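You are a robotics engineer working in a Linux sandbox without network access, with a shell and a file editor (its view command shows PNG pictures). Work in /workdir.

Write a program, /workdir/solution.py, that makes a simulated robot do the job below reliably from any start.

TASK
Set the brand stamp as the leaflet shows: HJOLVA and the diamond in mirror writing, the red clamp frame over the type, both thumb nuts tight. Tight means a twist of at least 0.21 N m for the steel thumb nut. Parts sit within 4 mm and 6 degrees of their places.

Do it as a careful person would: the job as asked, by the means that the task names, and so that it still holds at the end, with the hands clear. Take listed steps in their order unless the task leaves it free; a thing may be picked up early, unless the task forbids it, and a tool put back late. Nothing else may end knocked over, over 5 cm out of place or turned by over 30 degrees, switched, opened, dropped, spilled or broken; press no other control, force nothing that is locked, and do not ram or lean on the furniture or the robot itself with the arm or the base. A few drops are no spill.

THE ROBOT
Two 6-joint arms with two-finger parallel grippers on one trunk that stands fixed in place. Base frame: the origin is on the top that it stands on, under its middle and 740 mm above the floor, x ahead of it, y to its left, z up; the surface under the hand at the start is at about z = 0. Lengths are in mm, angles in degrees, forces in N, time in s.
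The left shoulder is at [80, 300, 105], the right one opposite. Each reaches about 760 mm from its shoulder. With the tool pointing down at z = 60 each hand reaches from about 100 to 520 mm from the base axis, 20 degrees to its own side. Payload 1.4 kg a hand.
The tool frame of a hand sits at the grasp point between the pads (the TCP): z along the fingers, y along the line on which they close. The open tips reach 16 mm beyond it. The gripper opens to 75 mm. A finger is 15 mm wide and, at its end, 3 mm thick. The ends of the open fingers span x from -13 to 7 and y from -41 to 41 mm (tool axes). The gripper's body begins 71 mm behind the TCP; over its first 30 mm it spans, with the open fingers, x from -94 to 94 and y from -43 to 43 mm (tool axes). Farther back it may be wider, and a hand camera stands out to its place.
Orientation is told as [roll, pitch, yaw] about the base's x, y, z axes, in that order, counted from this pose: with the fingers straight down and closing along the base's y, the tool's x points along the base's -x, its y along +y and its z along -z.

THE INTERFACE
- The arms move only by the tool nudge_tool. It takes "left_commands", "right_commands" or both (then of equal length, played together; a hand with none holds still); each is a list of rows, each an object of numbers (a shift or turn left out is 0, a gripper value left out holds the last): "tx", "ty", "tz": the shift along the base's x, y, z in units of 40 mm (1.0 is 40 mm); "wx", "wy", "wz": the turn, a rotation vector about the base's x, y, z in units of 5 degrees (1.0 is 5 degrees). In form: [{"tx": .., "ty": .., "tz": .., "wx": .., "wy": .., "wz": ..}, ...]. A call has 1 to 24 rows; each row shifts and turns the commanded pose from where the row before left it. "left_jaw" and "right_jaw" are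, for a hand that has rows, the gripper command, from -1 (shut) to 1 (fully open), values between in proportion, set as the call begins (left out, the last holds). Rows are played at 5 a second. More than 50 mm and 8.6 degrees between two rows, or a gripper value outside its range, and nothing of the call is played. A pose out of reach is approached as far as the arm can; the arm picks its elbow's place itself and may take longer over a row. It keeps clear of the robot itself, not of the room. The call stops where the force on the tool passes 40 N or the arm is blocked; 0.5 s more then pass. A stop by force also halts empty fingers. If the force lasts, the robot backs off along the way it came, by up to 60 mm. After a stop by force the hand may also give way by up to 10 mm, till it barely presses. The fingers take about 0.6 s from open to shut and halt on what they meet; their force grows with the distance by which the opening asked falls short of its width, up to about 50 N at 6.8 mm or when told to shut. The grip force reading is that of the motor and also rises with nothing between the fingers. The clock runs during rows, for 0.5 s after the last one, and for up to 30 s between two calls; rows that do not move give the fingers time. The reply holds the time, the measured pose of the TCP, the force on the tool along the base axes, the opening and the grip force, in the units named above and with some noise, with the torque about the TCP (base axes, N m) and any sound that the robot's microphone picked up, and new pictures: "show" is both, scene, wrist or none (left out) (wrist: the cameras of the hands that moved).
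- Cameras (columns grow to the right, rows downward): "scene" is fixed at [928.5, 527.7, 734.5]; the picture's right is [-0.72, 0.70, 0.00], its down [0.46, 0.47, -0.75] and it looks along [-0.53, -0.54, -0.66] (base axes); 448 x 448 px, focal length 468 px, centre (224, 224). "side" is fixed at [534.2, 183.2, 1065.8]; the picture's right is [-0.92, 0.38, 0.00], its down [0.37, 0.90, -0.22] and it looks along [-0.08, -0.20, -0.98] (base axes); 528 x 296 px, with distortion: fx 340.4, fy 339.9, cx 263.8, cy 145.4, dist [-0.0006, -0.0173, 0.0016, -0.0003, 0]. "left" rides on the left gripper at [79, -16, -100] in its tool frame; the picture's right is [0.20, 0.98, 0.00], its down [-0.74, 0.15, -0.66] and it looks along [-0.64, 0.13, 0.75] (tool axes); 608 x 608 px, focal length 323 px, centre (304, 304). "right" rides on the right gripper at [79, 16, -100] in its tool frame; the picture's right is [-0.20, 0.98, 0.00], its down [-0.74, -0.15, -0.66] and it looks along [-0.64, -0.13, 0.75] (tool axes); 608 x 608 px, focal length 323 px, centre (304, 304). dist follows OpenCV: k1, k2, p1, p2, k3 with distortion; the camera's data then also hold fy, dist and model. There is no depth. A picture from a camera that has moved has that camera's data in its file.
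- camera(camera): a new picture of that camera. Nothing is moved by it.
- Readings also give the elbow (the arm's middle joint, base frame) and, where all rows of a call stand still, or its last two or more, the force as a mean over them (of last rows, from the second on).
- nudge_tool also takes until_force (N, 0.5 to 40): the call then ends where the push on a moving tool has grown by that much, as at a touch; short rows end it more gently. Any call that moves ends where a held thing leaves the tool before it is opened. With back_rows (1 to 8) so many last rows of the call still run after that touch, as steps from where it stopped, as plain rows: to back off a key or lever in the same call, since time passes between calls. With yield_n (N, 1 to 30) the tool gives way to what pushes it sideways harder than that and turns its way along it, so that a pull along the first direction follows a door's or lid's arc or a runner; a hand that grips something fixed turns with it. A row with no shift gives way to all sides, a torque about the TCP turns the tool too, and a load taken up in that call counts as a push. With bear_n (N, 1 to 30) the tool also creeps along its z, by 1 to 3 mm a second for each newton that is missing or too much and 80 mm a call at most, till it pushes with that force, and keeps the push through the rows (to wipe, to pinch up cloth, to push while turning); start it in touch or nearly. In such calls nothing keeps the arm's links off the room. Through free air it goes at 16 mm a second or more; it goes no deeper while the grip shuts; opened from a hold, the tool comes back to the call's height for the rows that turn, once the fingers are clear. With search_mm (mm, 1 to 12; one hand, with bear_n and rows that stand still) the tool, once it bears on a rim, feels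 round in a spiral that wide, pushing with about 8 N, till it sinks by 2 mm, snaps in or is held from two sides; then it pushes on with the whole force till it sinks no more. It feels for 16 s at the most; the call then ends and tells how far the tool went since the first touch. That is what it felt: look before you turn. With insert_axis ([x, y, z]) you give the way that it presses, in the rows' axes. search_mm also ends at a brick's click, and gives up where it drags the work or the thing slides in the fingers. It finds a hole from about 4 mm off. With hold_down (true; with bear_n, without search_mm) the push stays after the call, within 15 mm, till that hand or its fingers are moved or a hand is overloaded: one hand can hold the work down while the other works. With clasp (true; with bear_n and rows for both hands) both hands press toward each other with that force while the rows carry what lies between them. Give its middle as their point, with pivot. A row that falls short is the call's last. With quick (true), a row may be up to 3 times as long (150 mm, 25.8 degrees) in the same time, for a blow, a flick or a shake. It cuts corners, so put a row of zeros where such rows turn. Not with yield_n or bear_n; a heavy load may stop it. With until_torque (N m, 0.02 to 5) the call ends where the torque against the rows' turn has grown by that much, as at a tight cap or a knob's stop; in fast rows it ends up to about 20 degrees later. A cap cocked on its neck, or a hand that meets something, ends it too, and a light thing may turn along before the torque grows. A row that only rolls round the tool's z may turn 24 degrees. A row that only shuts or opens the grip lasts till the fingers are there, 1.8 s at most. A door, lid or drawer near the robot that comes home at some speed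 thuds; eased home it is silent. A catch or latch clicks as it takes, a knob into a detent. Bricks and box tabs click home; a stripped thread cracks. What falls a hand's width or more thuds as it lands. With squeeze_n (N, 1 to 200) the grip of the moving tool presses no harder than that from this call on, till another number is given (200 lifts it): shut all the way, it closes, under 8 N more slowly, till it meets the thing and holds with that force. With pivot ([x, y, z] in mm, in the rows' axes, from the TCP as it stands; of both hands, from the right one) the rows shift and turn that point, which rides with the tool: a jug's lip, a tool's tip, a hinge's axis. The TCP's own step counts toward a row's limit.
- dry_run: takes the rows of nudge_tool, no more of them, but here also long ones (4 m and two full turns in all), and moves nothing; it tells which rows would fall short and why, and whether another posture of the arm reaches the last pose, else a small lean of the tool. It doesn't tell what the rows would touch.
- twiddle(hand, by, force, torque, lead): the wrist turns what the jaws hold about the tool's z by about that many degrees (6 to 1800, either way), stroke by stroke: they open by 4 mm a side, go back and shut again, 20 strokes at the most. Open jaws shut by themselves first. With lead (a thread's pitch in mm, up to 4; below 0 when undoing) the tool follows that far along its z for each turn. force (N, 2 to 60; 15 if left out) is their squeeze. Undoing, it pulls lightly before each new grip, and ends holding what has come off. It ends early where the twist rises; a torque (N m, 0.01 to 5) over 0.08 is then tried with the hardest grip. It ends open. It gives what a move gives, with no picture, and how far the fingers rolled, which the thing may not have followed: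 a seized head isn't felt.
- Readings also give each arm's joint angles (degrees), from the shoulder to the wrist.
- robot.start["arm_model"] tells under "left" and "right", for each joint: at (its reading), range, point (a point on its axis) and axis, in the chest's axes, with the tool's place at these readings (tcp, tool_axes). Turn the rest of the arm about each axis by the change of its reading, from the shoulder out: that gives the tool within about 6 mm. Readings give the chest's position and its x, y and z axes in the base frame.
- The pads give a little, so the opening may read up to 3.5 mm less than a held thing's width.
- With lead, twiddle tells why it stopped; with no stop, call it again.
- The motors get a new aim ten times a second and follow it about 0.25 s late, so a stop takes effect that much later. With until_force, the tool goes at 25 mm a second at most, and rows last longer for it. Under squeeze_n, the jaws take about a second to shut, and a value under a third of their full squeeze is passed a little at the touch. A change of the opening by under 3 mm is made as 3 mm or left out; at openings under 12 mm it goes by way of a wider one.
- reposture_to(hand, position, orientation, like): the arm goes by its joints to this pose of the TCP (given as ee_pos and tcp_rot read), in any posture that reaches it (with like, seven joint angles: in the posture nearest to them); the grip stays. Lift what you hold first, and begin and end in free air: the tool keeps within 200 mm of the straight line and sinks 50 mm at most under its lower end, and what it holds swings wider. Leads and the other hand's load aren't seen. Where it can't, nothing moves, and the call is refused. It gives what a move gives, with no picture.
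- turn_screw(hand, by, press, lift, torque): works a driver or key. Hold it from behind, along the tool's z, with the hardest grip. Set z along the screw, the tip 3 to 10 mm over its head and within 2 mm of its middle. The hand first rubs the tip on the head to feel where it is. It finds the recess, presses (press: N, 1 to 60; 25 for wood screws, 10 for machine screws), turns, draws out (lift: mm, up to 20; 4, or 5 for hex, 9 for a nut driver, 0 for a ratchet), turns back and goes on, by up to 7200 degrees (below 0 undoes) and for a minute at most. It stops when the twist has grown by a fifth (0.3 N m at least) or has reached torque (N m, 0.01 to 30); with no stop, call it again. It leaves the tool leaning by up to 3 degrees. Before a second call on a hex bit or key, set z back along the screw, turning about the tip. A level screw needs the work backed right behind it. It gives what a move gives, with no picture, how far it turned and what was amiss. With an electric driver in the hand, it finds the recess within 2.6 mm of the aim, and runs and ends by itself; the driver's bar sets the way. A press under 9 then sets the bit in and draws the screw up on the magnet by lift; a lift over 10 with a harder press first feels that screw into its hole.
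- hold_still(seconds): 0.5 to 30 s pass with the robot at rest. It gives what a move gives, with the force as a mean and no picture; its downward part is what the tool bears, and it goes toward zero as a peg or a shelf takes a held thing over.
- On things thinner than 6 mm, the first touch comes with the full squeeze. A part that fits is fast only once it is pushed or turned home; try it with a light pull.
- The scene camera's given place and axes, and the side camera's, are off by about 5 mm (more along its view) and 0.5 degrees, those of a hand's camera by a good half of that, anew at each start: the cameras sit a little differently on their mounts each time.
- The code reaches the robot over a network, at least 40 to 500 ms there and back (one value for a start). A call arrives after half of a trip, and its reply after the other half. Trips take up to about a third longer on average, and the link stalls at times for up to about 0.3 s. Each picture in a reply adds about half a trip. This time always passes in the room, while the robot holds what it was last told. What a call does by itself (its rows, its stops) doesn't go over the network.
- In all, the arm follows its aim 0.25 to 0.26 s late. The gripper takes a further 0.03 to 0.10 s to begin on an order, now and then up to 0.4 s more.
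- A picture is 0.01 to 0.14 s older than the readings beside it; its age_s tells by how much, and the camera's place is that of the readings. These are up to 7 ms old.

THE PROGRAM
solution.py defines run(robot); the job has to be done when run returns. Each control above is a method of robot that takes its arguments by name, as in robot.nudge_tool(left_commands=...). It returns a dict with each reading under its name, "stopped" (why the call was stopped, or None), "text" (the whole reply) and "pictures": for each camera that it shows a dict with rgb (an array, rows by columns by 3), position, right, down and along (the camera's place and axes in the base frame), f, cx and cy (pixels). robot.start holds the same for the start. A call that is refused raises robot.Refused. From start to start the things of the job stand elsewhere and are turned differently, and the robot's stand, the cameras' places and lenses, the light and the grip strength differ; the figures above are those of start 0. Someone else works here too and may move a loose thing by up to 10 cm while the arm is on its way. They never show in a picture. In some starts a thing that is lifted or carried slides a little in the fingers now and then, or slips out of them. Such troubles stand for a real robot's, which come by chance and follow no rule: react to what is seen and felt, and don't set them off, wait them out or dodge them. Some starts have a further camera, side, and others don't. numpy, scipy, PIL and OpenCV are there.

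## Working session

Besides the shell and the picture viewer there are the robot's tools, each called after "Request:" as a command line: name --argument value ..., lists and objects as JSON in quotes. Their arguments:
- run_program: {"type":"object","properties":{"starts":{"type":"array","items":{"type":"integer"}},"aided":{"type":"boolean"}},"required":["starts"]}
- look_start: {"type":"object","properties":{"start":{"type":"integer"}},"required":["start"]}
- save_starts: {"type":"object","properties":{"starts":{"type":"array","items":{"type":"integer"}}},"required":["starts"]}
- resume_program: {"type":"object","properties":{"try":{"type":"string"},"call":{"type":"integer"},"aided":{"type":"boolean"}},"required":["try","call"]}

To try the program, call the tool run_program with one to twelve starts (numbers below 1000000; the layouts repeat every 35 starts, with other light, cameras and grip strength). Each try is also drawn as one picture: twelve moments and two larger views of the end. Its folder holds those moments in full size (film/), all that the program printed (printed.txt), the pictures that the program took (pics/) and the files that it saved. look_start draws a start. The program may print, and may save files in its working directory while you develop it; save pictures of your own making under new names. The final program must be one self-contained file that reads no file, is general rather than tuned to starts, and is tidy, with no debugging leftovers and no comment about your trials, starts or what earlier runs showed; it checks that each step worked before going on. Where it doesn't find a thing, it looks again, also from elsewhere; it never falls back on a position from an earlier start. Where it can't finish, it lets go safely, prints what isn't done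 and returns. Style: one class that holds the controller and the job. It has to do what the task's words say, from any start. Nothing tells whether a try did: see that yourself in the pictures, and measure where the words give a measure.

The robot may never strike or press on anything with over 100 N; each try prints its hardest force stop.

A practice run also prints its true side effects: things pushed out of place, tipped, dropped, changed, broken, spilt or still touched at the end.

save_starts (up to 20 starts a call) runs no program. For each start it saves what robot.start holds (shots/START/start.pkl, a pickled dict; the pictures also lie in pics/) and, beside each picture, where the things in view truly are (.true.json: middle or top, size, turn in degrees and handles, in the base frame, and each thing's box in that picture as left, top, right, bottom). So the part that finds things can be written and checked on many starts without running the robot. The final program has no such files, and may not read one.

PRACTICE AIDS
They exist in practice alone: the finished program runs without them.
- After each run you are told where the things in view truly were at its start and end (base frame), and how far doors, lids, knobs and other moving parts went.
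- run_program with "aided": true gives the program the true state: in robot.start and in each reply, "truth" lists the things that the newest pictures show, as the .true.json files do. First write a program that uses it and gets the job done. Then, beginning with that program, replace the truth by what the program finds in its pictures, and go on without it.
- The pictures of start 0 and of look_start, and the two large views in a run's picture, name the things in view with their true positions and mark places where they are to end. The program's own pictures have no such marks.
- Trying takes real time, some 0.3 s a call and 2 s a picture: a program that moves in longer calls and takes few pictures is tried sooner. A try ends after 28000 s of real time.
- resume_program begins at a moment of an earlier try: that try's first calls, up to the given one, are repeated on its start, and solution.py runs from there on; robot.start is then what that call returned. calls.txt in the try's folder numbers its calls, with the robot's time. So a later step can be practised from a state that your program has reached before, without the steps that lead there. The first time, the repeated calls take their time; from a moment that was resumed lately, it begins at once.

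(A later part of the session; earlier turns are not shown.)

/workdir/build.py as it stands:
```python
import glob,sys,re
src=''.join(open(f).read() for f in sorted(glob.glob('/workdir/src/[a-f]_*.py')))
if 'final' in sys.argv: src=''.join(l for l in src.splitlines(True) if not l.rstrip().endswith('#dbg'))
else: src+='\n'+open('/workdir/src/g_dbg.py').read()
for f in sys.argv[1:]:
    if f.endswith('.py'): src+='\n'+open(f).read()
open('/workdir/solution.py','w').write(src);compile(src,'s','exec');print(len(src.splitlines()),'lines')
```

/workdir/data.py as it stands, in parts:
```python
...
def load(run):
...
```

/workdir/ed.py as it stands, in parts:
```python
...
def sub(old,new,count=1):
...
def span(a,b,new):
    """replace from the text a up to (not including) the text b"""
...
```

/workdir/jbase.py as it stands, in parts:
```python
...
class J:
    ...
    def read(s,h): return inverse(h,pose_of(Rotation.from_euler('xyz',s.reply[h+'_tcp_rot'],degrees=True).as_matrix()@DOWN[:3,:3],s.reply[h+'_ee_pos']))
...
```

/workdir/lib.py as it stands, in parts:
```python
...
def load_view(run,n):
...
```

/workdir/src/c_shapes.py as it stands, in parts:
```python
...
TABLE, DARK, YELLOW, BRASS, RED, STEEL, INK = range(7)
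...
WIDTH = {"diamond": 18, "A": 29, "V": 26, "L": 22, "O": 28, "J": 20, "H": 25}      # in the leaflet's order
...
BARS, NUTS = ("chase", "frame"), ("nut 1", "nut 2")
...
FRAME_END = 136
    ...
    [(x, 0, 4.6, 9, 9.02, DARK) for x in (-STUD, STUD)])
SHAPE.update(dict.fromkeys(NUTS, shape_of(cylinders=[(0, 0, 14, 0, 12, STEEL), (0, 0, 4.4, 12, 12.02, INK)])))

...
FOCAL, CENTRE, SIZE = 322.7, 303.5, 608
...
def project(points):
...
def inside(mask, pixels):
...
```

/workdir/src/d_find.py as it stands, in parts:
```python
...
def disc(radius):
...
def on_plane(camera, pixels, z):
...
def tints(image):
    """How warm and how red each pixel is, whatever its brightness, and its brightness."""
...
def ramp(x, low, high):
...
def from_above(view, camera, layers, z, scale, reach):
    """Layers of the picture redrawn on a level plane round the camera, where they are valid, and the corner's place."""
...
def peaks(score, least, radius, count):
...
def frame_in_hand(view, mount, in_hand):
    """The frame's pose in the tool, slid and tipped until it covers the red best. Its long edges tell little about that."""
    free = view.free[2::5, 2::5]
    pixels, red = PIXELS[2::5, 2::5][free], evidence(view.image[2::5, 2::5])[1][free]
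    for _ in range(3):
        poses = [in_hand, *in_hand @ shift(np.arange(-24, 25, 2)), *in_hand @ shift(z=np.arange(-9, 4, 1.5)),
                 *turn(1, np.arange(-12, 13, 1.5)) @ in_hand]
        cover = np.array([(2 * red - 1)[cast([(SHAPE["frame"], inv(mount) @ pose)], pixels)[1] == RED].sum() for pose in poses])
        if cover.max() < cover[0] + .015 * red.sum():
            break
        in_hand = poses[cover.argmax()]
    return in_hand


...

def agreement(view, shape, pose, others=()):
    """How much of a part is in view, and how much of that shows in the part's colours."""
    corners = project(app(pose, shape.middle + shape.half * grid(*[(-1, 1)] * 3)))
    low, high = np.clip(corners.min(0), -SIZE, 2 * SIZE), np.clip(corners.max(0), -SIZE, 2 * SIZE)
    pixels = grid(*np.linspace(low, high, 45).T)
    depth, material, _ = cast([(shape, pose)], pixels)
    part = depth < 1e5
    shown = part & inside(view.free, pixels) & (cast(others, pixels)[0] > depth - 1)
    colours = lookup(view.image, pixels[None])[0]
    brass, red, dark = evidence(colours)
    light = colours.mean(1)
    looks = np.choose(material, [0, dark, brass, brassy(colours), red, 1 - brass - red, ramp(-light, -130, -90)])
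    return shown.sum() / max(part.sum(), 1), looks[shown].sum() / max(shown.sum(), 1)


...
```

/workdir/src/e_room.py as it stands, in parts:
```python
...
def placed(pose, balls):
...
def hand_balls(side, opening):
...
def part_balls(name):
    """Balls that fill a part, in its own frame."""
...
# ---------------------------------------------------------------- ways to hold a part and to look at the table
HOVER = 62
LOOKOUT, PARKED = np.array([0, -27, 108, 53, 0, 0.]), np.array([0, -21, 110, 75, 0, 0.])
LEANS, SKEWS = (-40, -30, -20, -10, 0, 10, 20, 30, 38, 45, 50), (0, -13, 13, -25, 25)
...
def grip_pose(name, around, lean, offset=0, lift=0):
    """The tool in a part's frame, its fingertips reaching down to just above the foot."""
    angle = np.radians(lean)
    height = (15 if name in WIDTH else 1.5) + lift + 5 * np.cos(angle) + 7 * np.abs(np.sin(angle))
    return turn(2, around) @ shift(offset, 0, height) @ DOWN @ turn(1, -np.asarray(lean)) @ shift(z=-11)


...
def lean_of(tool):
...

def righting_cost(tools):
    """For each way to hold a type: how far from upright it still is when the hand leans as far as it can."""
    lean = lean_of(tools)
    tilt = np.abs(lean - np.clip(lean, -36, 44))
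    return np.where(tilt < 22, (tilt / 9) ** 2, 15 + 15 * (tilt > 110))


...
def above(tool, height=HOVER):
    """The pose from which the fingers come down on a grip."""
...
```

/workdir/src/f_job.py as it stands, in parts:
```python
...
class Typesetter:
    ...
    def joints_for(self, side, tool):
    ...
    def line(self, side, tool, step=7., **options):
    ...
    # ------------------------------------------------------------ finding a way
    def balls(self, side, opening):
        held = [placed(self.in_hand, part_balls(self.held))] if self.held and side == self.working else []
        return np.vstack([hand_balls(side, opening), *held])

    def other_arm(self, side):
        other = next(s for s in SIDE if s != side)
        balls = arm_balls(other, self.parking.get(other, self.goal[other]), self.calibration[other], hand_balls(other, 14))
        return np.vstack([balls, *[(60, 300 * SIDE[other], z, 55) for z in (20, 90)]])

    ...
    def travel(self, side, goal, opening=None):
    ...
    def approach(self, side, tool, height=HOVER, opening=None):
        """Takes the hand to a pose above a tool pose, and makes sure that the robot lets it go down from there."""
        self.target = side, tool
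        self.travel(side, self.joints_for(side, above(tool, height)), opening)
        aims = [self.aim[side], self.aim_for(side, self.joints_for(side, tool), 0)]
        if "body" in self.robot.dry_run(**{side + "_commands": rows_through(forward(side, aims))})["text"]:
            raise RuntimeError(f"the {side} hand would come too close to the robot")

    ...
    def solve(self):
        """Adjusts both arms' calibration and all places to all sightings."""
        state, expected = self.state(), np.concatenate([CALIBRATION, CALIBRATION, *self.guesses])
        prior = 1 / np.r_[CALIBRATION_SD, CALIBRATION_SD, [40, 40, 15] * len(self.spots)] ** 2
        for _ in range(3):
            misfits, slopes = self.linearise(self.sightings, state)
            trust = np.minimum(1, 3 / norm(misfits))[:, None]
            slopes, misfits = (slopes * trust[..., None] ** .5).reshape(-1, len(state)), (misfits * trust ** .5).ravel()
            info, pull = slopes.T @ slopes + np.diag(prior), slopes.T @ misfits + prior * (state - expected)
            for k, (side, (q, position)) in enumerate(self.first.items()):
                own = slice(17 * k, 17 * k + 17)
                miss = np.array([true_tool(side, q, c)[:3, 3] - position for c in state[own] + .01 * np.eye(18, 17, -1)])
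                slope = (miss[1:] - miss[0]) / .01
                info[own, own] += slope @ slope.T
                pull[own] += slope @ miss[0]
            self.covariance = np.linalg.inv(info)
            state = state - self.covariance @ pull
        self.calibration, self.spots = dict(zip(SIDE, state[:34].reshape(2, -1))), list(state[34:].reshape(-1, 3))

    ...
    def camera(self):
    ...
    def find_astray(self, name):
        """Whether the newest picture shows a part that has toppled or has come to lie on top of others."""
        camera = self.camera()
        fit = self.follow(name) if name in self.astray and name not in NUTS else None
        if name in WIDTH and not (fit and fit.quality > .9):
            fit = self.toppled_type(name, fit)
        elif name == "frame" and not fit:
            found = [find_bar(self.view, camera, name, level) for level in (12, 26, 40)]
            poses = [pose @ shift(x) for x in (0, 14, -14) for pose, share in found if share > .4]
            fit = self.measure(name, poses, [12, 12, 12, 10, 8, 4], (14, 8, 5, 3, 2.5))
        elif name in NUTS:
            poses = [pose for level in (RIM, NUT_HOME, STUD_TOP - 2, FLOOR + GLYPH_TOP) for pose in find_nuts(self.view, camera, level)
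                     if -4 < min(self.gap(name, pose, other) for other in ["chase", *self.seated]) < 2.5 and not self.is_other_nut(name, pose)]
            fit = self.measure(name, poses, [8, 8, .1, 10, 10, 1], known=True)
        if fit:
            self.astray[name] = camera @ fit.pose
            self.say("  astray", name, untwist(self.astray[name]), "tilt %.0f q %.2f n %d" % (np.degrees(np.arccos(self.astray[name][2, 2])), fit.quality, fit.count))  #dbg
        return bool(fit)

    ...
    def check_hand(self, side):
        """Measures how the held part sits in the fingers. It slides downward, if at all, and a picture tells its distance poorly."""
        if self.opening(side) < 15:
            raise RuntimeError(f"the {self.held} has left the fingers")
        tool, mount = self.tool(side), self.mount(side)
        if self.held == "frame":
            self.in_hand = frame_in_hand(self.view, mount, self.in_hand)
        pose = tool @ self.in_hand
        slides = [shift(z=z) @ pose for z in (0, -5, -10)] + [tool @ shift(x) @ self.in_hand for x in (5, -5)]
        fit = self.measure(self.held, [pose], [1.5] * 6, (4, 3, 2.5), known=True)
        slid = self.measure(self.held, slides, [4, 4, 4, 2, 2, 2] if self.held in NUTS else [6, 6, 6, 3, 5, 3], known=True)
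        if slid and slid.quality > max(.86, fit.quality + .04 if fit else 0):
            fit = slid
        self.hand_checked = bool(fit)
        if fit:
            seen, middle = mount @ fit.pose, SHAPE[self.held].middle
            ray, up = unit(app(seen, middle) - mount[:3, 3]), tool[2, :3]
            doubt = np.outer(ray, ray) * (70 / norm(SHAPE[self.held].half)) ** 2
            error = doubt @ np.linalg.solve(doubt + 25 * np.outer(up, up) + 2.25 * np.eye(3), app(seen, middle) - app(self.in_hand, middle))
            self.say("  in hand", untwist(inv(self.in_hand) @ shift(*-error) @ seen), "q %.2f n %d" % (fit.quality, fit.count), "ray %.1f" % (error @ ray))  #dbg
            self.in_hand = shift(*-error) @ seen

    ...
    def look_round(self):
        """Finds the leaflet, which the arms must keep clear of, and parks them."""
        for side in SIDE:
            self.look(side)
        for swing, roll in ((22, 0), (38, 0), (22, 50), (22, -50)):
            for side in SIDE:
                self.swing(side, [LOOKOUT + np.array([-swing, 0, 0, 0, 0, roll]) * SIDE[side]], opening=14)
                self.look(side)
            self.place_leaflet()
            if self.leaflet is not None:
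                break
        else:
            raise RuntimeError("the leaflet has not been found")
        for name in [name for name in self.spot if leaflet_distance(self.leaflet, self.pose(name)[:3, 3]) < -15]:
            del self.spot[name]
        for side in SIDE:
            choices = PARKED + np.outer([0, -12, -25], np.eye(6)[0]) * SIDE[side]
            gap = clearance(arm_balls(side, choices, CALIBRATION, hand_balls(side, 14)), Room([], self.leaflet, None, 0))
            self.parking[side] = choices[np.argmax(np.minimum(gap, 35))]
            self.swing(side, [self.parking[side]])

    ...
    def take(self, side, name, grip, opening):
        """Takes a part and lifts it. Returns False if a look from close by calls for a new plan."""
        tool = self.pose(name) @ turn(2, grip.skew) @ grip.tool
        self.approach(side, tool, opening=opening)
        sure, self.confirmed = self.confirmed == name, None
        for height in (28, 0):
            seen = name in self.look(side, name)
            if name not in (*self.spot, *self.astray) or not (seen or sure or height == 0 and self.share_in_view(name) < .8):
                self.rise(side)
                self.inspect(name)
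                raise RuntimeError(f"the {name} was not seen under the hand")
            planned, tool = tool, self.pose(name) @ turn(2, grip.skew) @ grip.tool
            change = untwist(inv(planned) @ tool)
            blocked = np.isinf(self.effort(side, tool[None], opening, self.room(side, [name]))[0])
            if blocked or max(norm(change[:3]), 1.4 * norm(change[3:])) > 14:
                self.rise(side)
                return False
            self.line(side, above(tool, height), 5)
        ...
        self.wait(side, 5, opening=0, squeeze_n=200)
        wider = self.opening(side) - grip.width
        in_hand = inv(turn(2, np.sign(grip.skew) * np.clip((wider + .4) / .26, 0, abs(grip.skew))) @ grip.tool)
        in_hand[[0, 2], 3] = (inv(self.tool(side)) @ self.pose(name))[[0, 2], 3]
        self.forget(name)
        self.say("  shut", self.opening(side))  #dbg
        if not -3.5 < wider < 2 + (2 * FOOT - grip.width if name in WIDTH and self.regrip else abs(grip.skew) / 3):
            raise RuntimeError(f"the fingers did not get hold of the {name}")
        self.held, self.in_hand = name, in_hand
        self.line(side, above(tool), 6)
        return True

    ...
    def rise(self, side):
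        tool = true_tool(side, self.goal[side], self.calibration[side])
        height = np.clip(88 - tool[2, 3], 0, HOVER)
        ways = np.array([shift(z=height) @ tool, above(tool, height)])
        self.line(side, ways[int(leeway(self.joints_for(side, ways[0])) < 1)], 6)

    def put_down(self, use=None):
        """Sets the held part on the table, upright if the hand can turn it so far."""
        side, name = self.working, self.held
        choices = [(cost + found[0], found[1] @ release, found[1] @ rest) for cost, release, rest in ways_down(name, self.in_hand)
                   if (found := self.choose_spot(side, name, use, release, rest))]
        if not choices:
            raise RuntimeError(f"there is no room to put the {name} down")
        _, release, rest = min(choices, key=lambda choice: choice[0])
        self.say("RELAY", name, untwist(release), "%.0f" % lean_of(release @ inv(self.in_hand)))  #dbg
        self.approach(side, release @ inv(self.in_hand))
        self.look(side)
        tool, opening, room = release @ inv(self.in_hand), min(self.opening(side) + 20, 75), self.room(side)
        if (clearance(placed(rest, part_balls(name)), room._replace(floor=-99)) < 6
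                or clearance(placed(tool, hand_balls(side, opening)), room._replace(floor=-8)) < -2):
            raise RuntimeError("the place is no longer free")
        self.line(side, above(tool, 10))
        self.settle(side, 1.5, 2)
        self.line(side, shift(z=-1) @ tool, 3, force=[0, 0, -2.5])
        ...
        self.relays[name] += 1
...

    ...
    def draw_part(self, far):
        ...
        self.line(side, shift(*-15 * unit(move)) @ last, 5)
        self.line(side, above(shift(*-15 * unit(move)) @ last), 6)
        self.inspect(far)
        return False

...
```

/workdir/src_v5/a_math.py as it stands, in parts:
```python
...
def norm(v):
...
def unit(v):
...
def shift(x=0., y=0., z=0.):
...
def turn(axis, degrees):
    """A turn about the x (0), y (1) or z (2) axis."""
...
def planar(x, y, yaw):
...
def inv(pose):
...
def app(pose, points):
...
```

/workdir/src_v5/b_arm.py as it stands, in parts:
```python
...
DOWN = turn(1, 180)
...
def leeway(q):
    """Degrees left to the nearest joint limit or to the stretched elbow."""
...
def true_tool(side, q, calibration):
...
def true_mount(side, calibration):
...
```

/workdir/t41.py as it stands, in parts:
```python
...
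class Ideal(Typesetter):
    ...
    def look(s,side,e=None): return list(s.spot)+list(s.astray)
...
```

```bash
cd /workdir && export OMP_NUM_THREADS=1 OPENBLAS_NUM_THREADS=1 && cat s.py; cat lib.py | head -60; ls runs/026_start67 | head -20; ls runs/026_start67 | wc -l
```

```text
# s.py run t1 t2 ... : montage of the wrist pictures nearest to these times, with the believed poses drawn
exec(open('/workdir/lib.py').read())
args=sys.argv[1:];ims=[];raw='raw' in args;args=[a for a in args if a!='raw'];sc=1.
for a in args:
    if '_start' in a: run=a;continue
    if a.startswith('x'): sc=float(a[1:]);continue
    n=view_at(run,float(a));d,v=load_view(run,n);back=inv(d['camera'])
    scene=[(SHAPE[k],back@p) for k,p in d['poses'].items()]+[(SHAPE[k],back@d['poses']['chase']@p) for k,p in d['seated'].items()]
    if d['held']: scene.append((SHAPE[d['held']],inv(d['mount'])@d['in_hand']))
    im=d['rgb'][...,::-1].copy() if raw else overlay(v,scene)
    cv2.putText(im,'%s %d'%(run,d['t']),(5,20),0,.6,(0,0,255),2);ims.append(cv2.resize(im,None,fx=sc,fy=sc,interpolation=cv2.INTER_AREA))
c=min(len(ims),int(1300/ims[0].shape[1]) or 1)
while len(ims)%c: ims.append(ims[0]*0)
cv2.imwrite('v/a.png',np.vstack([np.hstack(ims[i:i+c]) for i in range(0,len(ims),c)]))
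import glob,pickle,json,sys
for _f in sorted(glob.glob('/workdir/src/[a-e]_*.py')): exec(compile(open(_f).read(),_f,'exec'))
from mont import mont
np.set_printoptions(precision=2,suppress=True,linewidth=190)
def tname(t): 
    n=t['name'].replace('letter ','').replace(' type','').replace('steel thumb ','').replace('stamp ','').replace('clamp ','')
    return n.upper() if len(n)==1 else n
def truths(lst):
    out={}
    for t in lst:
        n=tname(t)
        if n=='nut': n='nut 2' if 'nut 1' in out else 'nut 1'
        out[n]=planar(*t['centre'][:2],t['yaw'])@shift(0,.5*(n=='chase'),0)
    return out
def load_view(run,n):
    d=pickle.load(open(f'/workdir/runs/{run}/v{n:03d}.pkl','rb'));rgb=cv2.imread([f for f in sorted(glob.glob(f'/workdir/runs/{run}/pics/*.png'),key=lambda f:int(f.split('/')[-1].split('_')[0])) if '/000_' not in f][n-1])[...,::-1].copy()
    free=np.unpackbits(d['free']).reshape(608,608)>0;c=d['cal'][d['side']]
    d['mount']=true_mount(d['side'],c);d['tool']=true_tool(d['side'],d['joints'],c);d['camera']=d['tool']@d['mount'];d['rgb']=rgb
    return d,View(d['side'],d['joints'],balanced(rgb,d['camera'],free),free)
def view_at(run,t):
    fs=sorted(glob.glob(f'/workdir/runs/{run}/v*.pkl'));ts=[pickle.load(open(f,'rb'))['t'] for f in fs]
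    return int(np.argmin(np.abs(np.array(ts)-t)))+1
def overlay(view,scene,sc=1):
    im=cv2.resize(np.clip(view.image*np.where(view.free,1,.6)[...,None],0,255).astype(np.uint8)[...,::-1].copy(),None,fx=sc,fy=sc,interpolation=cv2.INTER_CUBIC)
    for k,(sh,M) in enumerate(scene):
        p,n,a,b=visible_edges(view,sh,M,scene[:k]+scene[k+1:]) if agreement(view,sh,M)[0]>0 else ([],)*4
        if len(p):
            for u in project(app(M,p)): cv2.circle(im,tuple(np.round(((u+.5)*sc-.5)*16).astype(int).tolist()),14,(0,255,0),-1,cv2.LINE_AA,4)
    return im
c0002.pkl
c0028.pkl
c0056.pkl
c0075.pkl
c0111.pkl
c0132.pkl
c0165.pkl
c0188.pkl
c0221.pkl
c0233.pkl
c0260.pkl
c0262.pkl
c0264.pkl
c0266.pkl
c0268.pkl
c0270.pkl
c0272.pkl
c0274.pkl
c0276.pkl
c0278.pkl
117
```

```bash
cd /workdir && export OMP_NUM_THREADS=1 OPENBLAS_NUM_THREADS=1 && rm -f v/a.png && python3 s.py x0.7 026_start67 424 473 498 026_start53 581 623 645 026_start58 814 869 927; for f in runs/026_start67/v0*.pkl; do python3 - $f <<'E'
import pickle,sys
d=pickle.load(open(sys.argv[1],'rb'))
if d['held']=='frame': print(d['t'])
E
done
```

```text
473.3
497.6
```

View /workdir/v/a.png

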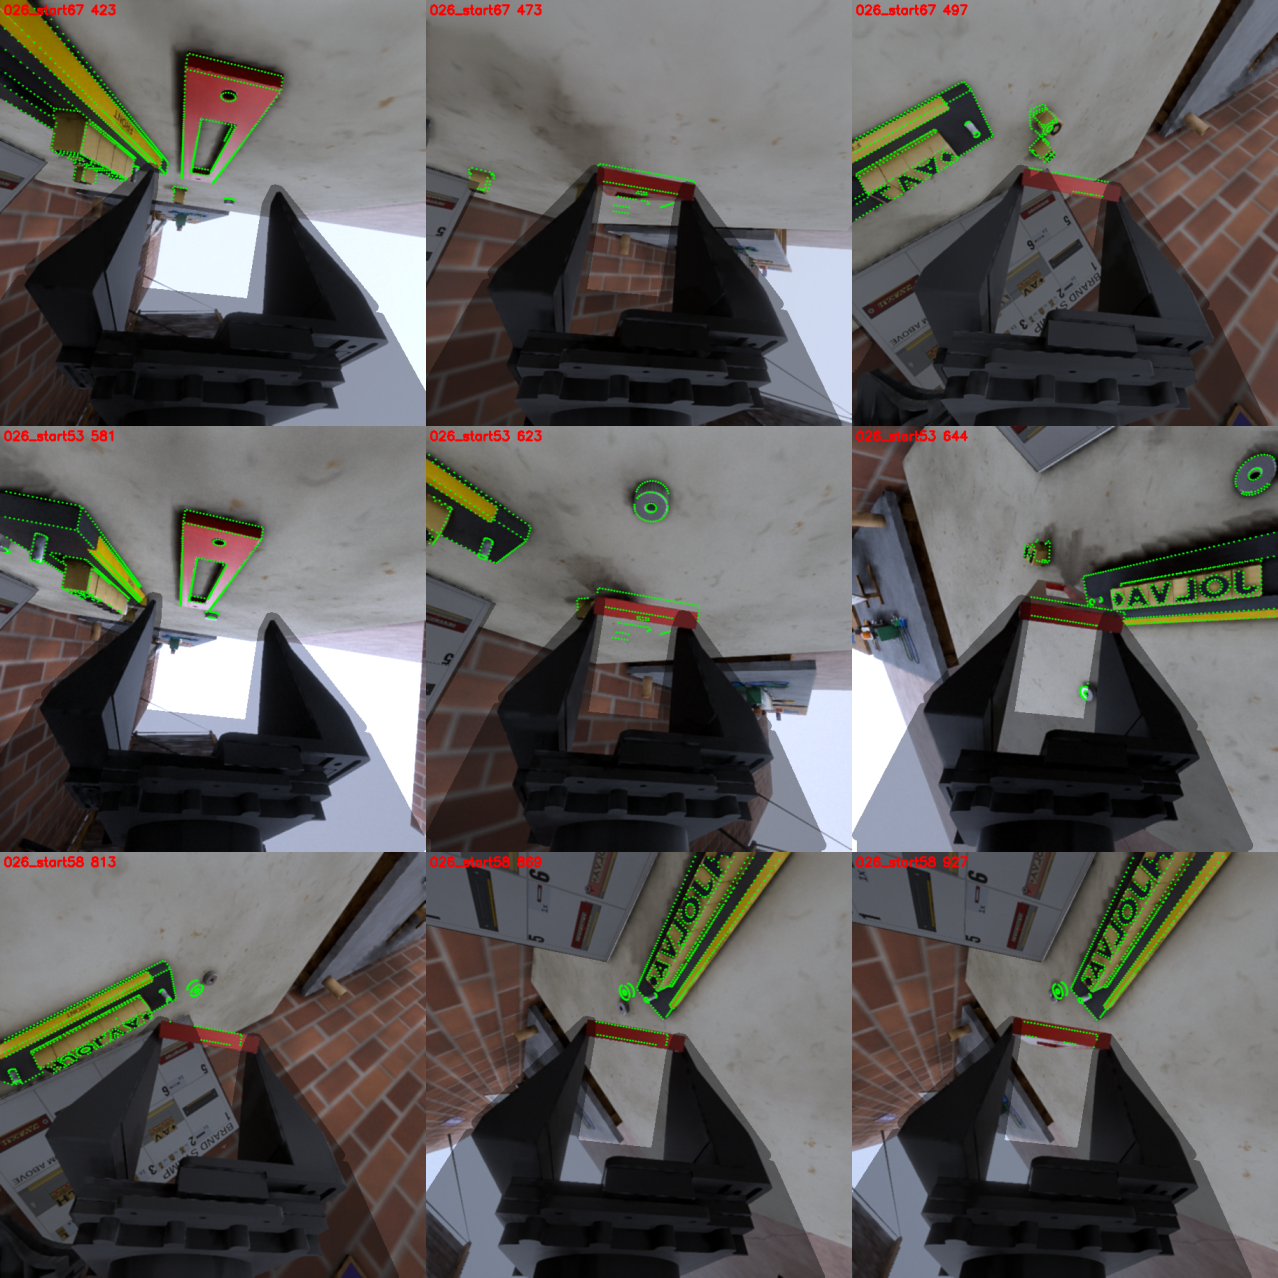

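```bash
cd /workdir && export OMP_NUM_THREADS=1 OPENBLAS_NUM_THREADS=1 && cat > t71.py <<'E'
exec(open('/workdir/lib.py').read())
for run in sys.argv[1:]:
    print(run)
    for f in sorted(glob.glob('runs/%s/v*.pkl'%run)):
        d=pickle.load(open(f,'rb'))
        if d['held']=='frame':
            tool=true_tool(d['side'],d['joints'],d['cal'][d['side']]);t=[t for t in d['truth'] if 'frame' in t['name']]
            bel=tool@d['in_hand'];g=inv(d['in_hand'])
            if t:
                c=app(inv(bel),t[0]['centre'])-[0,0,4.5]
                print('  %.0f'%d['t'],'grip',g[:3,3],'lean %.1f'%lean_of(g),'true centre in believed frame',c)
E
python3 t71.py 026_start53 026_start58 026_start67 022_start32 $(ls runs | grep -E "02[12]_start(23|18)")
```

```text
026_start53
  564 grip [ 0.26 -0.   17.83] lean 0.0 true centre in believed frame [ 1.13  0.49 -0.37]
  623 grip [-115.69   -0.     16.87] lean 45.0 true centre in believed frame [ -4.04   1.03 -26.23]
  645 grip [-116.37    0.66   16.95] lean 57.0 true centre in believed frame [ -0.21   1.64 -17.74]
026_start58
  274 grip [ 7.31 -0.   18.  ] lean 45.0 true centre in believed frame [-0.53  0.59 -0.41]
  298 grip [ 7.69  0.26 18.21] lean 45.1 true centre in believed frame [-1.65  0.53 -0.61]
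  304 grip [ 6.82  0.19 18.85] lean 41.0 true centre in believed frame [-0.93 -0.45 -0.25]
  308 grip [ 6.75  0.21 18.92] lean 41.0 true centre in believed frame [-1.3  -0.22  0.29]
  314 grip [ 6.74  0.23 18.92] lean 41.0 true centre in believed frame [-1.5   1.38 -0.33]
  323 grip [ 6.84  0.38 19.09] lean 41.1 true centre in believed frame [-1.35  0.05 -0.68]
  725 grip [ 2.58 -0.   18.36] lean 10.0 true centre in believed frame [-0.59  0.11  0.02]
  768 grip [128.07  -0.    18.99] lean 45.0 true centre in believed frame [  4.93   0.64 -30.02]
  787 grip [172.07  -0.    18.99] lean 52.5 true centre in believed frame [41.2   0.1  -2.26]
  794 grip [172.07  -0.    18.99] lean 52.5 true centre in believed frame [ 43.08   0.05 -10.6 ]
  814 grip [172.07  -0.    18.99] lean 52.5 true centre in believed frame [42.09 -0.34 -5.64]
  820 grip [172.07  -0.    18.99] lean 52.5 true centre in believed frame [42.4  1.  -6.2]
  841 grip [172.07  -0.    18.99] lean 52.5 true centre in believed frame [41.32  0.06 -1.66]
  849 grip [172.07  -0.    18.99] lean 52.5 true centre in believed frame [44.67  2.86 -2.88]
  869 grip [172.07  -0.    18.99] lean 52.5 true centre in believed frame [41.46 -0.11 -1.91]
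  878 grip [172.07  -0.    18.99] lean 54.0 true centre in believed frame [43.19  1.31 -0.73]
  898 grip [172.07  -0.    18.99] lean 54.0 true centre in believed frame [41.7  -0.72 -5.8 ]
  907 grip [162.07  -0.    17.49] lean 54.0 true centre in believed frame [33.24  1.92 -9.18]
  927 grip [162.07  -0.    17.49] lean 54.0 true centre in believed frame [30.56 -0.5   4.38]
026_start67
  473 grip [-129.1    -0.     16.99] lean 45.0 true centre in believed frame [ -0.36  -0.33 -14.67]
  498 grip [-139.1    -0.     16.99] lean 51.0 true centre in believed frame [-9.49  0.57 -9.08]
022_start32
  493 grip [57.44 -0.   16.37] lean 45.0 true centre in believed frame [-0.42  1.18  0.15]
  516 grip [56.68 -0.16 15.72] lean 44.9 true centre in believed frame [-1.71 -0.4   2.27]
  526 grip [56.34  0.26 16.22] lean 41.5 true centre in believed frame [-0.25 -2.6  -0.38]
  835 grip [57.82 -0.   16.45] lean 45.0 true centre in believed frame [ 0.04  2.5  -1.16]
  862 grip [57.82 -0.   16.45] lean 45.0 true centre in believed frame [-0.6   0.2   1.95]
  866 grip [56.75  0.11 16.95] lean 41.5 true centre in believed frame [-0.02  0.95  0.02]
  875 grip [56.84 -0.07 17.13] lean 41.5 true centre in believed frame [-0.43 -0.15 -0.24]
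  896 grip [56.44 -0.35 16.96] lean 41.3 true centre in believed frame [-0.35  1.09  1.17]
  902 grip [56.22  0.1  17.34] lean 38.9 true centre in believed frame [-1.18  0.68 -0.95]
  947 grip [ 4.36 -0.   19.23] lean 20.0 true centre in believed frame [-1.28  0.6  -1.28]
  1008 grip [ 4.18  0.04 19.9 ] lean 19.8 true centre in believed frame [-1.28  0.86 -0.38]
  1064 grip [ 4.22  0.06 19.79] lean 20.1 true centre in believed frame [-0.7   0.86 -0.08]
021_start18
021_start23
  248 grip [ 6.86 -0.   19.72] lean 45.0 true centre in believed frame [ 1.34  0.69 -0.52]
  270 grip [ 7.54 -0.13 19.73] lean 45.1 true centre in believed frame [ 0.1   1.07 -1.39]
  279 grip [ 7.54 -0.13 19.73] lean 45.1 true centre in believed frame [-0.31  0.5  -0.38]
022_start18
  600 grip [-4.11  0.   17.65] lean -20.0 true centre in believed frame [ 1.7   0.42 -5.33]
  706 grip [31.32 -0.   19.67] lean 45.0 true centre in believed frame [ 0.19 -0.75 -1.56]
  726 grip [31.86 -0.44 19.45] lean 45.2 true centre in believed frame [-0.95  0.25  1.41]
  730 grip [31.86 -0.44 19.45] lean 45.2 true centre in believed frame [-0.36  0.24  1.11]
  735 grip [31.86 -0.44 19.45] lean 45.2 true centre in believed frame [-0.66 -0.97  1.7 ]
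  746 grip [31.86 -0.44 19.45] lean 45.2 true centre in believed frame [-1.42 -0.25  3.4 ]
  756 grip [31.86 -0.44 19.45] lean 45.2 true centre in believed frame [ 0.18 -0.93  2.18]
  888 grip [-3.84 -0.   18.76] lean 20.0 true centre in believed frame [-0.69  1.73  0.01]
022_start23
  317 grip [ 8.01 -0.   16.75] lean 45.0 true centre in believed frame [ 0.25  0.76 -8.42]
  339 grip [ 9.08 -0.15 23.89] lean 45.4 true centre in believed frame [-0.42  0.09  0.08]
  344 grip [ 9.08 -0.15 23.89] lean 45.4 true centre in believed frame [-0.11 -0.88 -0.3 ]
  348 grip [ 9.08 -0.15 23.89] lean 45.4 true centre in believed frame [-0.33 -0.7   0.18]
  352 grip [ 9.08 -0.15 23.89] lean 45.4 true centre in believed frame [-1.51  0.61  0.56]
  385 grip [ 3.91 -0.   17.94] lean 20.0 true centre in believed frame [-1.24 -0.49  0.39]
  790 grip [ 1.5  -0.   17.84] lean 10.0 true centre in believed frame [-1.19  0.1   0.07]
  829 grip [128.4  -0.   17.8] lean 45.0 true centre in believed frame [ 1.49  1.9  -3.89]
  849 grip [128.4  -0.   17.8] lean 45.0 true centre in believed frame [ 0.19  0.41 -2.73]
  856 grip [133.43   0.88  17.21] lean 46.1 true centre in believed frame [ 5.65 -0.32 -4.86]
  893 grip [ 4.02 -0.   18.14] lean 20.0 true centre in believed frame [-0.27 -0.75 -0.41]
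```

```bash
cd /workdir && export OMP_NUM_THREADS=1 OPENBLAS_NUM_THREADS=1 && grep -B9 -A14 TROUBLE runs/026_start42/log.txt | grep -v "  saw" | cut -c1-150; grep -A3 -B3 TROUBLE runs/026_start35/log.txt | grep -v "  saw" | cut -c1-150; grep -h "twist" runs/026_*/log.txt | awk '$4>0.34' | wc -l;  grep -n "DROP nut\|astray nut\|cannot" runs/025_start33/log.txt runs/025_start30/log.txt | head; python3 t68.py 025_start33 nut | tail; python3 t68.py 025_start30 nut | tail
```

```text
 986 look left
 992   pre [ 2.1 -0.5  0.6  0.1  0.4  0.1]
 994   shut 26.8
 997 FIT nut 2
1001 look left
1001   chase [ 0.1 -0.5 -0.7] -0.19 123
1001 TROUBLE the nut 2 does not sit in the fingers as it should
1001 CHECKPOINT 528 nut 2
1004 RELAY nut 2 [310. 180.   0.   0.   0. -60.] 20
1008 look left
1008   in hand [-0.1  0.1  0.1 -0.3  0.1 -0. ] q 0.97 n 35 ray 0.1
1024 look left
1024 CHECKPOINT 544 nut 2
1024 PLAN nut 2 3.8 left [ -1.9  -3.3  18.9  10.5 -18.1  59.4] 0.0 52.0 True
1029 look left
1034 look left
 114   pre [ 0.7  0.1  0.4  0.3 -0.1 -0.5]
 116   shut 24.6
 119 RELAY H [160. -90.   0.   0.   0. -60.] 10
 122 TROUBLE the right arm was stopped: stopped in row 5 (right hand): the held thing left the tool; the commanded pose is now the measured one
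 122 CHECKPOINT 56 chase
 129 look right
--
1002   stroke 2 [-0.05, 0.13, 0.1] [ 2.5  0.8 -0.5 -0.4  0.4 -0.9]
1018   stroke 3 [-0.08, 0.12, 0.08] [ 2.   1.2 -1.2 -0.3  0.1 -0.9]
1034   stroke 4 [-0.03, 0.12, 0.08] [ 3.5  0.9  2.1 -0.1  0.6 -0.6]
1046 TROUBLE the right arm was stopped: stopped in row 2 (right hand): the held thing left the tool; the commanded pose is now the measured one
1046 CHECKPOINT 563 nut 1
1050 STROKE nut 1 25.9 ['right', 20, np.int64(456), np.int64(328)]
1054 look right
--
1279   seat nut 1 [ 3.8  3.2 -5.2 -0.2 -1.   0.1] q 1.00 n 35 ray 7.2
1279 CHECKPOINT 668 nut 2
1279 PLAN nut 2 6.7 right [  2.9  -2.4  18.9   7.   19.2 -39.6] 0.0 52.0 True
1285 TROUBLE the right hand would come too close to the robot
1285 CHECKPOINT 671 nut 2
1288 PLAN nut 2 8.4 left [  5.5  -0.   18.9  46.6  -0.  173.9] 0.0 52.0 True
1302 look left
15
runs/025_start33/log.txt:977:1809 DROP nut 1 [400.8 271.   80.2]
runs/025_start33/log.txt:1050:2166 DROP nut 2 [ 315.6 -109.2   83.7]
runs/025_start30/log.txt:790:1575 TROUBLE the fingers cannot get at the frame
runs/025_start30/log.txt:795:1582 TROUBLE the fingers cannot get at the frame
runs/025_start30/log.txt:801:1590 TROUBLE the fingers cannot get at the frame
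runs/025_start30/log.txt:806:1597 TROUBLE the fingers cannot get at the frame
runs/025_start30/log.txt:811:1604 TROUBLE the fingers cannot get at the frame
runs/025_start30/log.txt:816:1612 TROUBLE the fingers cannot get at the frame
runs/025_start30/log.txt:821:1619 TROUBLE the fingers cannot get at the frame
runs/025_start30/log.txt:827:1627 TROUBLE the fingers cannot get at the frame
3 nut [420. 322.   6.] -82.0 None
3 nut [ 280. -124.    6.] 41.0 None
1820 nut [398. 271.   6.] -92.0 None
1840 nut [373. 147.  68.] -84.0 nut 1
1867 nut [375. 147.  41.] -84.0 None
2138 nut [375. 147.  33.] -89.0 None
2176 nut [ 303. -111.   14.] 88.0 None
3 nut [314. 400.   6.] -27.0 None
3 nut [209. -90.   6.] -12.0 None
662 nut [211. -93.   6.] -10.0 A
706 nut [221. -91.  14.] -30.0 A
1377 nut [211. -87.  14.] -25.0 None
```

```bash
cd /workdir && export OMP_NUM_THREADS=1 OPENBLAS_NUM_THREADS=1 && sed -n '/^ 9[4-9][0-9] /,/^1290/p' runs/026_start35/log.txt | grep -v "  saw" | cut -c1-130 | head -60; cat > t72.py <<'E'
# crops of the nut on its rim
exec(open('/workdir/lib.py').read())
ims=[]
for run,t0,P in (('025_start33',2170,(303,-111,14)),('025_start30',710,(221,-91,14))):
    k=0
    for n,f in enumerate(sorted(glob.glob('runs/%s/v*.pkl'%run)),1):
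        d=pickle.load(open(f,'rb'))
        if d['t']<t0 or run.endswith('30') and d['t']>1370: continue
        cam=true_tool(d['side'],d['joints'],d['cal'][d['side']])@true_mount(d['side'],d['cal'][d['side']]);s=app(inv(cam),P);u=project(s)
        free=np.unpackbits(d['free']).reshape(608,608)>0
        if s[2]>0 and inside(free,u) and norm(s)<330 and k<12:
            d,v=load_view(run,n);r=int(30*FOCAL/s[2]);k+=1
            im=cv2.resize(cv2.getRectSubPix(np.clip(v.image,0,255).astype(np.uint8),(2*r,2*r),tuple(u)),(200,200),interpolation=cv2.INTER_CUBIC)[...,::-1].copy()
            cv2.putText(im,'%d %d'%(d['t'],norm(s)),(3,14),0,.5,(0,0,255),1);ims.append(im)
while len(ims)%6: ims.append(ims[0]*0)
cv2.imwrite('v/a.png',np.vstack([np.hstack(ims[i:i+6]) for i in range(0,len(ims),6)]))
E
rm -f v/a.png; python3 t72.py
```

```text
 941   land  [119.6   1.1  35.5  -0.2   0.2  -0.4]
 942   touch [119.4   0.9  35.1  -0.2   0.2  -0.3]
 948 look right
 948   no nut 1 q 0.77 n 35 [0.5 1. ]
 948   chase [-0.5 -0.9  1.1] 0.03 74
 948   seat nut 1 [ 4.8  3.3 -5.6 -0.7 -1.3 -0. ] q 0.88 n 69 ray 8.1
 948 STROKE nut 1 23.6 ['right', 20, np.int64(456), np.int64(328)]
 954 look right
 954   no chase q 1.00 n 37 [0.2 0.3]
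 954   chase [ 0.3 -1.3  0.8] 0.02 131
 971   stroke 0 [-0.02, 0.12, 0.08] [ 2.3  1.  -0.7 -0.4  0.3 -0.7]
 986   stroke 1 [-0.02, 0.09, 0.07] [ 1.8  1.1 -1.2 -0.3  0.4 -0.7]
1002   stroke 2 [-0.05, 0.13, 0.1] [ 2.5  0.8 -0.5 -0.4  0.4 -0.9]
1018   stroke 3 [-0.08, 0.12, 0.08] [ 2.   1.2 -1.2 -0.3  0.1 -0.9]
1034   stroke 4 [-0.03, 0.12, 0.08] [ 3.5  0.9  2.1 -0.1  0.6 -0.6]
1046 TROUBLE the right arm was stopped: stopped in row 2 (right hand): the held thing left the tool; the commanded pose is now the
1046 CHECKPOINT 563 nut 1
1050 STROKE nut 1 25.9 ['right', 20, np.int64(456), np.int64(328)]
1054 look right
1054   no chase q 1.00 n 39 [0.2 0.3]
1054   no chase q 0.73 n 132 [0.2 0.7]
1054   chase [0. 0. 0.] 0.00 None
1068   stroke 0 [0.05, 0.01, 0.09] [ 0.5  0.3  0.3 -0.1 -0.1 -0.8]
1084   stroke 1 [-0.01, 0.09, 0.06] [-0.2  0.2  1.   0.  -0.1 -0.5]
1101   stroke 2 [-0.04, 0.14, 0.04] [ 1.6  0.3  1.9  0.   0.2 -0.6]
1117   stroke 3 [0.03, 0.04, 0.05] [ 1.8  0.4  1.2  0.   0.2 -0.7]
1132   stroke 4 [-0.06, 0.13, 0.08] [-0.3  0.1 -1.7 -0.4  0.2 -0.7]
1146   stroke 5 [0.0, -0.01, 0.09] [-0.9  0.1 -0.2 -0.3 -0.3 -0.2]
1160   stroke 6 [-0.01, 0.09, 0.06] [ 1.4  0.3  1.1 -0.   0.3 -0.8]
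1178   stroke 7 [-0.02, 0.08, 0.08] [-1.3  0.1 -0.3 -0.2 -0.3 -0.1]
1194   stroke 8 [-0.03, 0.14, 0.05] [ 0.9  0.2  1.8  0.  -0.1 -0.4]
1210   stroke 9 [-0.03, 0.1, 0.06] [-0.7  0.4 -2.2  0.1 -0.3 -0.6]
1225   stroke 10 [-0.08, 0.11, 0.08] [ 1.1  0.5  2.2 -0.1 -0.2 -0.5]
1240   stroke 11 [0.01, -0.04, 0.22] [ 1.1  0.4  0.4 -0.1 -0.  -1.3]
1252   twist 9.9 0.17 (0.07)
1254   twist 10.9 0.21 (0.07)
1255   twist 11.7 0.23 (0.07)
1256   twist 12.3 0.25 (0.07)
1258   twist 12.9 0.25 (0.07)
1259   twist 13.5 0.25 (0.07)
1260   twist 14.1 0.22 (0.07)
1262   twist 14.7 0.25 (0.07)
1263   twist 15.3 0.32 (0.07)
1264   twist 15.9 0.31 (0.07)
1265   twist 16.5 0.31 (0.07)
1267   twist 17.1 0.31 (0.07)
1268   twist 17.7 0.35 (0.07)
1274 look right
1274   no chase q 1.00 n 31 [0.1 0.3]
1274   no nut 1 q 0.97 n 30 [0.8 0.8]
1279 look right
1279   no chase q 0.86 n 57 [0.  0.7]
1279   chase [-0.2 -1.3  1. ] -0.05 52
1279   seat nut 1 [ 3.8  3.2 -5.2 -0.2 -1.   0.1] q 1.00 n 35 ray 7.2
1279 CHECKPOINT 668 nut 2
1279 PLAN nut 2 6.7 right [  2.9  -2.4  18.9   7.   19.2 -39.6] 0.0 52.0 True
1285 TROUBLE the right hand would come too close to the robot
1285 CHECKPOINT 671 nut 2
1288 PLAN nut 2 8.4 left [  5.5  -0.   18.9  46.6  -0.  173.9] 0.0 52.0 True
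1302 look left
```

View /workdir/v/a.png

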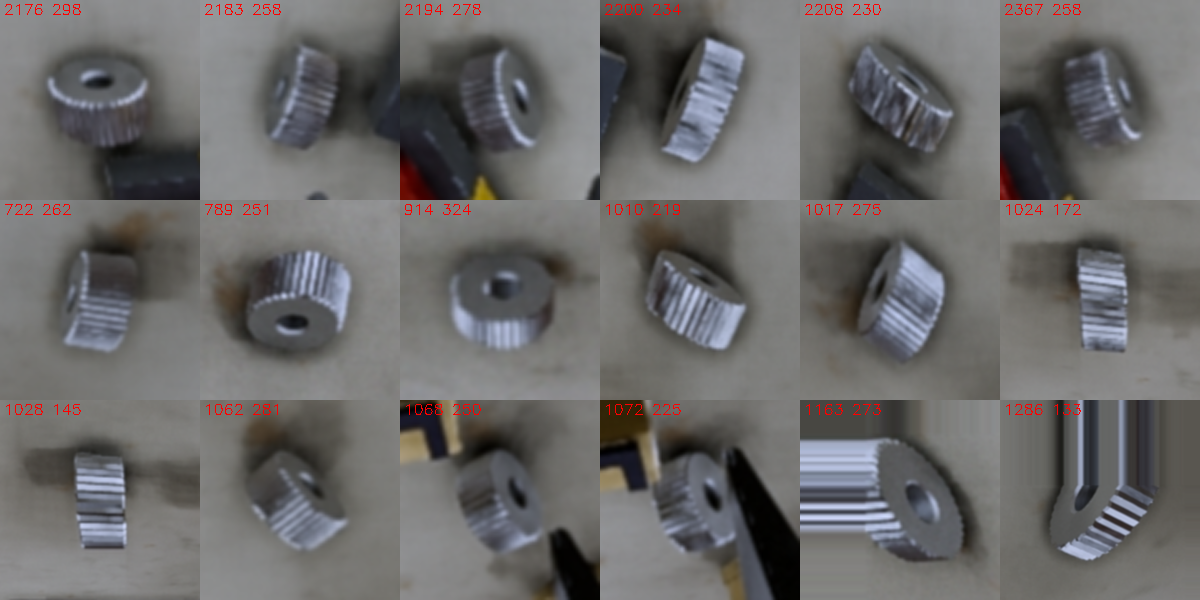

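```bash
cd /workdir && cp -r src src_v6 && cat ed.py && cat > p18.py <<'E'
from ed import *
# ---- a frame held by one end
sub('''HOVER = 62
''','''HOVER, PAD = 62, 11                                      # the fingers touch a part PAD beyond the tool's origin
''')
sub('''@ DOWN @ turn(1, -np.asarray(lean)) @ shift(z=-11)''','''@ DOWN @ turn(1, -np.asarray(lean)) @ shift(z=-PAD)''')
sub('''def righting_cost(tools):''','''def by_its_end(tools):
    """For each way to hold the frame, whether it is so far off its middle that the frame droops."""
    return np.abs(tools[..., 0, 3] + PAD * tools[..., 0, 2]) > 70


def tipped(in_hand, degrees):
    """A held part's pose after it has turned between the fingertips."""
    return shift(z=PAD) @ turn(1, degrees) @ shift(z=-PAD) @ in_hand


def levelled(name, in_hand):
    """A flat part that has tipped in the fingers is pushed back by the table, where the hand cannot lean far enough."""
    lean = lean_of(inv(in_hand))
    return in_hand if name in WIDTH else tipped(in_hand, np.clip(lean, -40, 45) - lean)


def righting_cost(tools):''')
sub('''                 *turn(1, np.arange(-12, 13, 1.5)) @ in_hand]''','''                 *tipped(in_hand, np.arange(-12, 13, 1.5))]''')
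sub('''    for _ in range(3):
        poses = [in_hand, *in_hand @ shift(np.arange(-24, 25, 2)), *in_hand''','''    for _ in range(3):
        slides = np.arange(-24, 25, 2) * (lean_of(inv(in_hand)) < 42)      # seen end-on, it shows no slide
        poses = [in_hand, *in_hand @ shift(slides), *in_hand''')
span('''    def balls(self, side, opening):''','''    def other_arm(''','''    def sag(self):
        """How far the held part's free end may hang lower than its pose says."""
        return 70 * (self.held == "frame" and by_its_end(inv(self.in_hand)))

    def balls(self, side, opening):
        balls = [hand_balls(side, opening)]
        if self.held and side == self.working:
            part = part_balls(self.held)
            droop = np.abs(part[:, :1] - inv(self.in_hand)[0, 3]) / (2 * FRAME_END) * [0, 0, 1, 0]
            balls += [placed(self.in_hand, part - sag * droop) for sag in {0, self.sag()}]
        return np.vstack(balls)

    def raised(self, side, tool, height):
        """A tool pose that much higher: straight above it, or drawn back where the arm does not reach that."""
        straight = shift(z=height) @ tool
        return straight if leeway(self.joints_for(side, straight)) > 1 else above(tool, height)

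''')
sub('''self.travel(side, self.joints_for(side, above(tool, height)), opening)''','''self.travel(side, self.joints_for(side, self.raised(side, above(tool, height), self.sag())), opening)''')
sub('''        self.held, self.in_hand = name, in_hand
        self.line(side, above(tool), 6)
''','''        self.held, self.in_hand = name, in_hand
        self.line(side, self.raised(side, tool, HOVER + self.sag()), 6)
''')
span('''        height = np.clip(88 - tool[2, 3], 0, HOVER)''','''    def put_down(''','''        self.line(side, self.raised(side, tool, np.clip(88 + self.sag() - tool[2, 3], 0, HOVER + self.sag())), 6)

''')
sub('''        self.line(side, above(shift(*-15 * unit(move)) @ last), 6)
''','''        self.rise(side)
''')
sub('''        tool, mount = self.tool(side), self.mount(side)
        if self.held == "frame":''','''        if self.sag():
            return
        tool, mount = self.tool(side), self.mount(side)
        if self.held == "frame":''')
sub('''        if name in NUTS:
            cost += (lean_of(tools) / 25) ** 4 / 2
''','''        if name in NUTS:
            cost += (lean_of(tools) / 25) ** 4 / 2
        if name == "frame":
            cost += np.where(by_its_end(tools), np.inf, 0)
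''')
sub('''        side, name = self.working, self.held
        choices = [''','''        side, name = self.working, self.held
        self.in_hand = levelled(name, self.in_hand)
        choices = [''')
sub('''        self.look(side)
        tool, opening, room =''','''        self.look(side)
        self.in_hand = levelled(name, self.in_hand)
        tool, opening, room =''')
# ---- a nut on its rim
sub('''[(0, 0, 14, 0, 12, STEEL), (0, 0, 4.4, 12, 12.02, INK)]''','''[(0, 0, 14, 0, 12, STEEL), (0, 0, 4.4, 12, 12.02, INK), (0, 0, 4.4, -.02, 0, INK)]''')
sub('''def agreement(view, shape, pose, others=()):''','''def find_nut_rims(view, camera):
    """For each small patch with the bluish gleam of a knurled band, the poses of a nut that stands there on its rim."""
    (gleam,), valid, corner = from_above(view, camera, [ramp(-tints(view.image)[0], .025, .07)], 22, 2, min(1.5 * camera[2, 3], 300))
    score = cv2.GaussianBlur(gleam, (0, 0), 3) - 1.5 * cv2.GaussianBlur(gleam, (0, 0), 10)
    spots = [app(shift(z=22), [*corner + 2 * np.array(spot), 0]) for spot in peaks(score * cv2.erode(valid, disc(8)), .12, 10, 3)]
    spots = [on_plane(camera, project(app(inv(camera), spot))[None], np.array([[17], [23]]))[:, :2] for spot in spots]
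    return [(planar(*spot.T, 0)[:, None] @ turn(2, np.arange(0, 180, 20)) @ shift(z=14) @ turn(1, 90) @ shift(z=-6)).reshape(-1, 4, 4) for spot in spots]


def agreement(view, shape, pose, others=()):''')
E
python3 p18.py && python3 build.py && echo ok
```

```text
import glob
def sub(old,new,count=1):
    hits=[f for f in sorted(glob.glob('/workdir/src/*.py')) if old in open(f).read()]
    assert len(hits)==1,(len(hits),old[:80])
    s=open(hits[0]).read();assert count==0 or s.count(old)==count,(s.count(old),old[:80])
    open(hits[0],'w').write(s.replace(old,new))
def span(a,b,new):
    """replace from the text a up to (not including) the text b"""
    hits=[f for f in sorted(glob.glob('/workdir/src/*.py')) if a in open(f).read()]
    assert len(hits)==1,(len(hits),a[:80])
    s=open(hits[0]).read();assert s.count(a)==1,a;i=s.index(a);j=s.index(b,i+1) if b else len(s)
    open(hits[0],'w').write(s[:i]+new+s[j:])
2374 lines
ok
```

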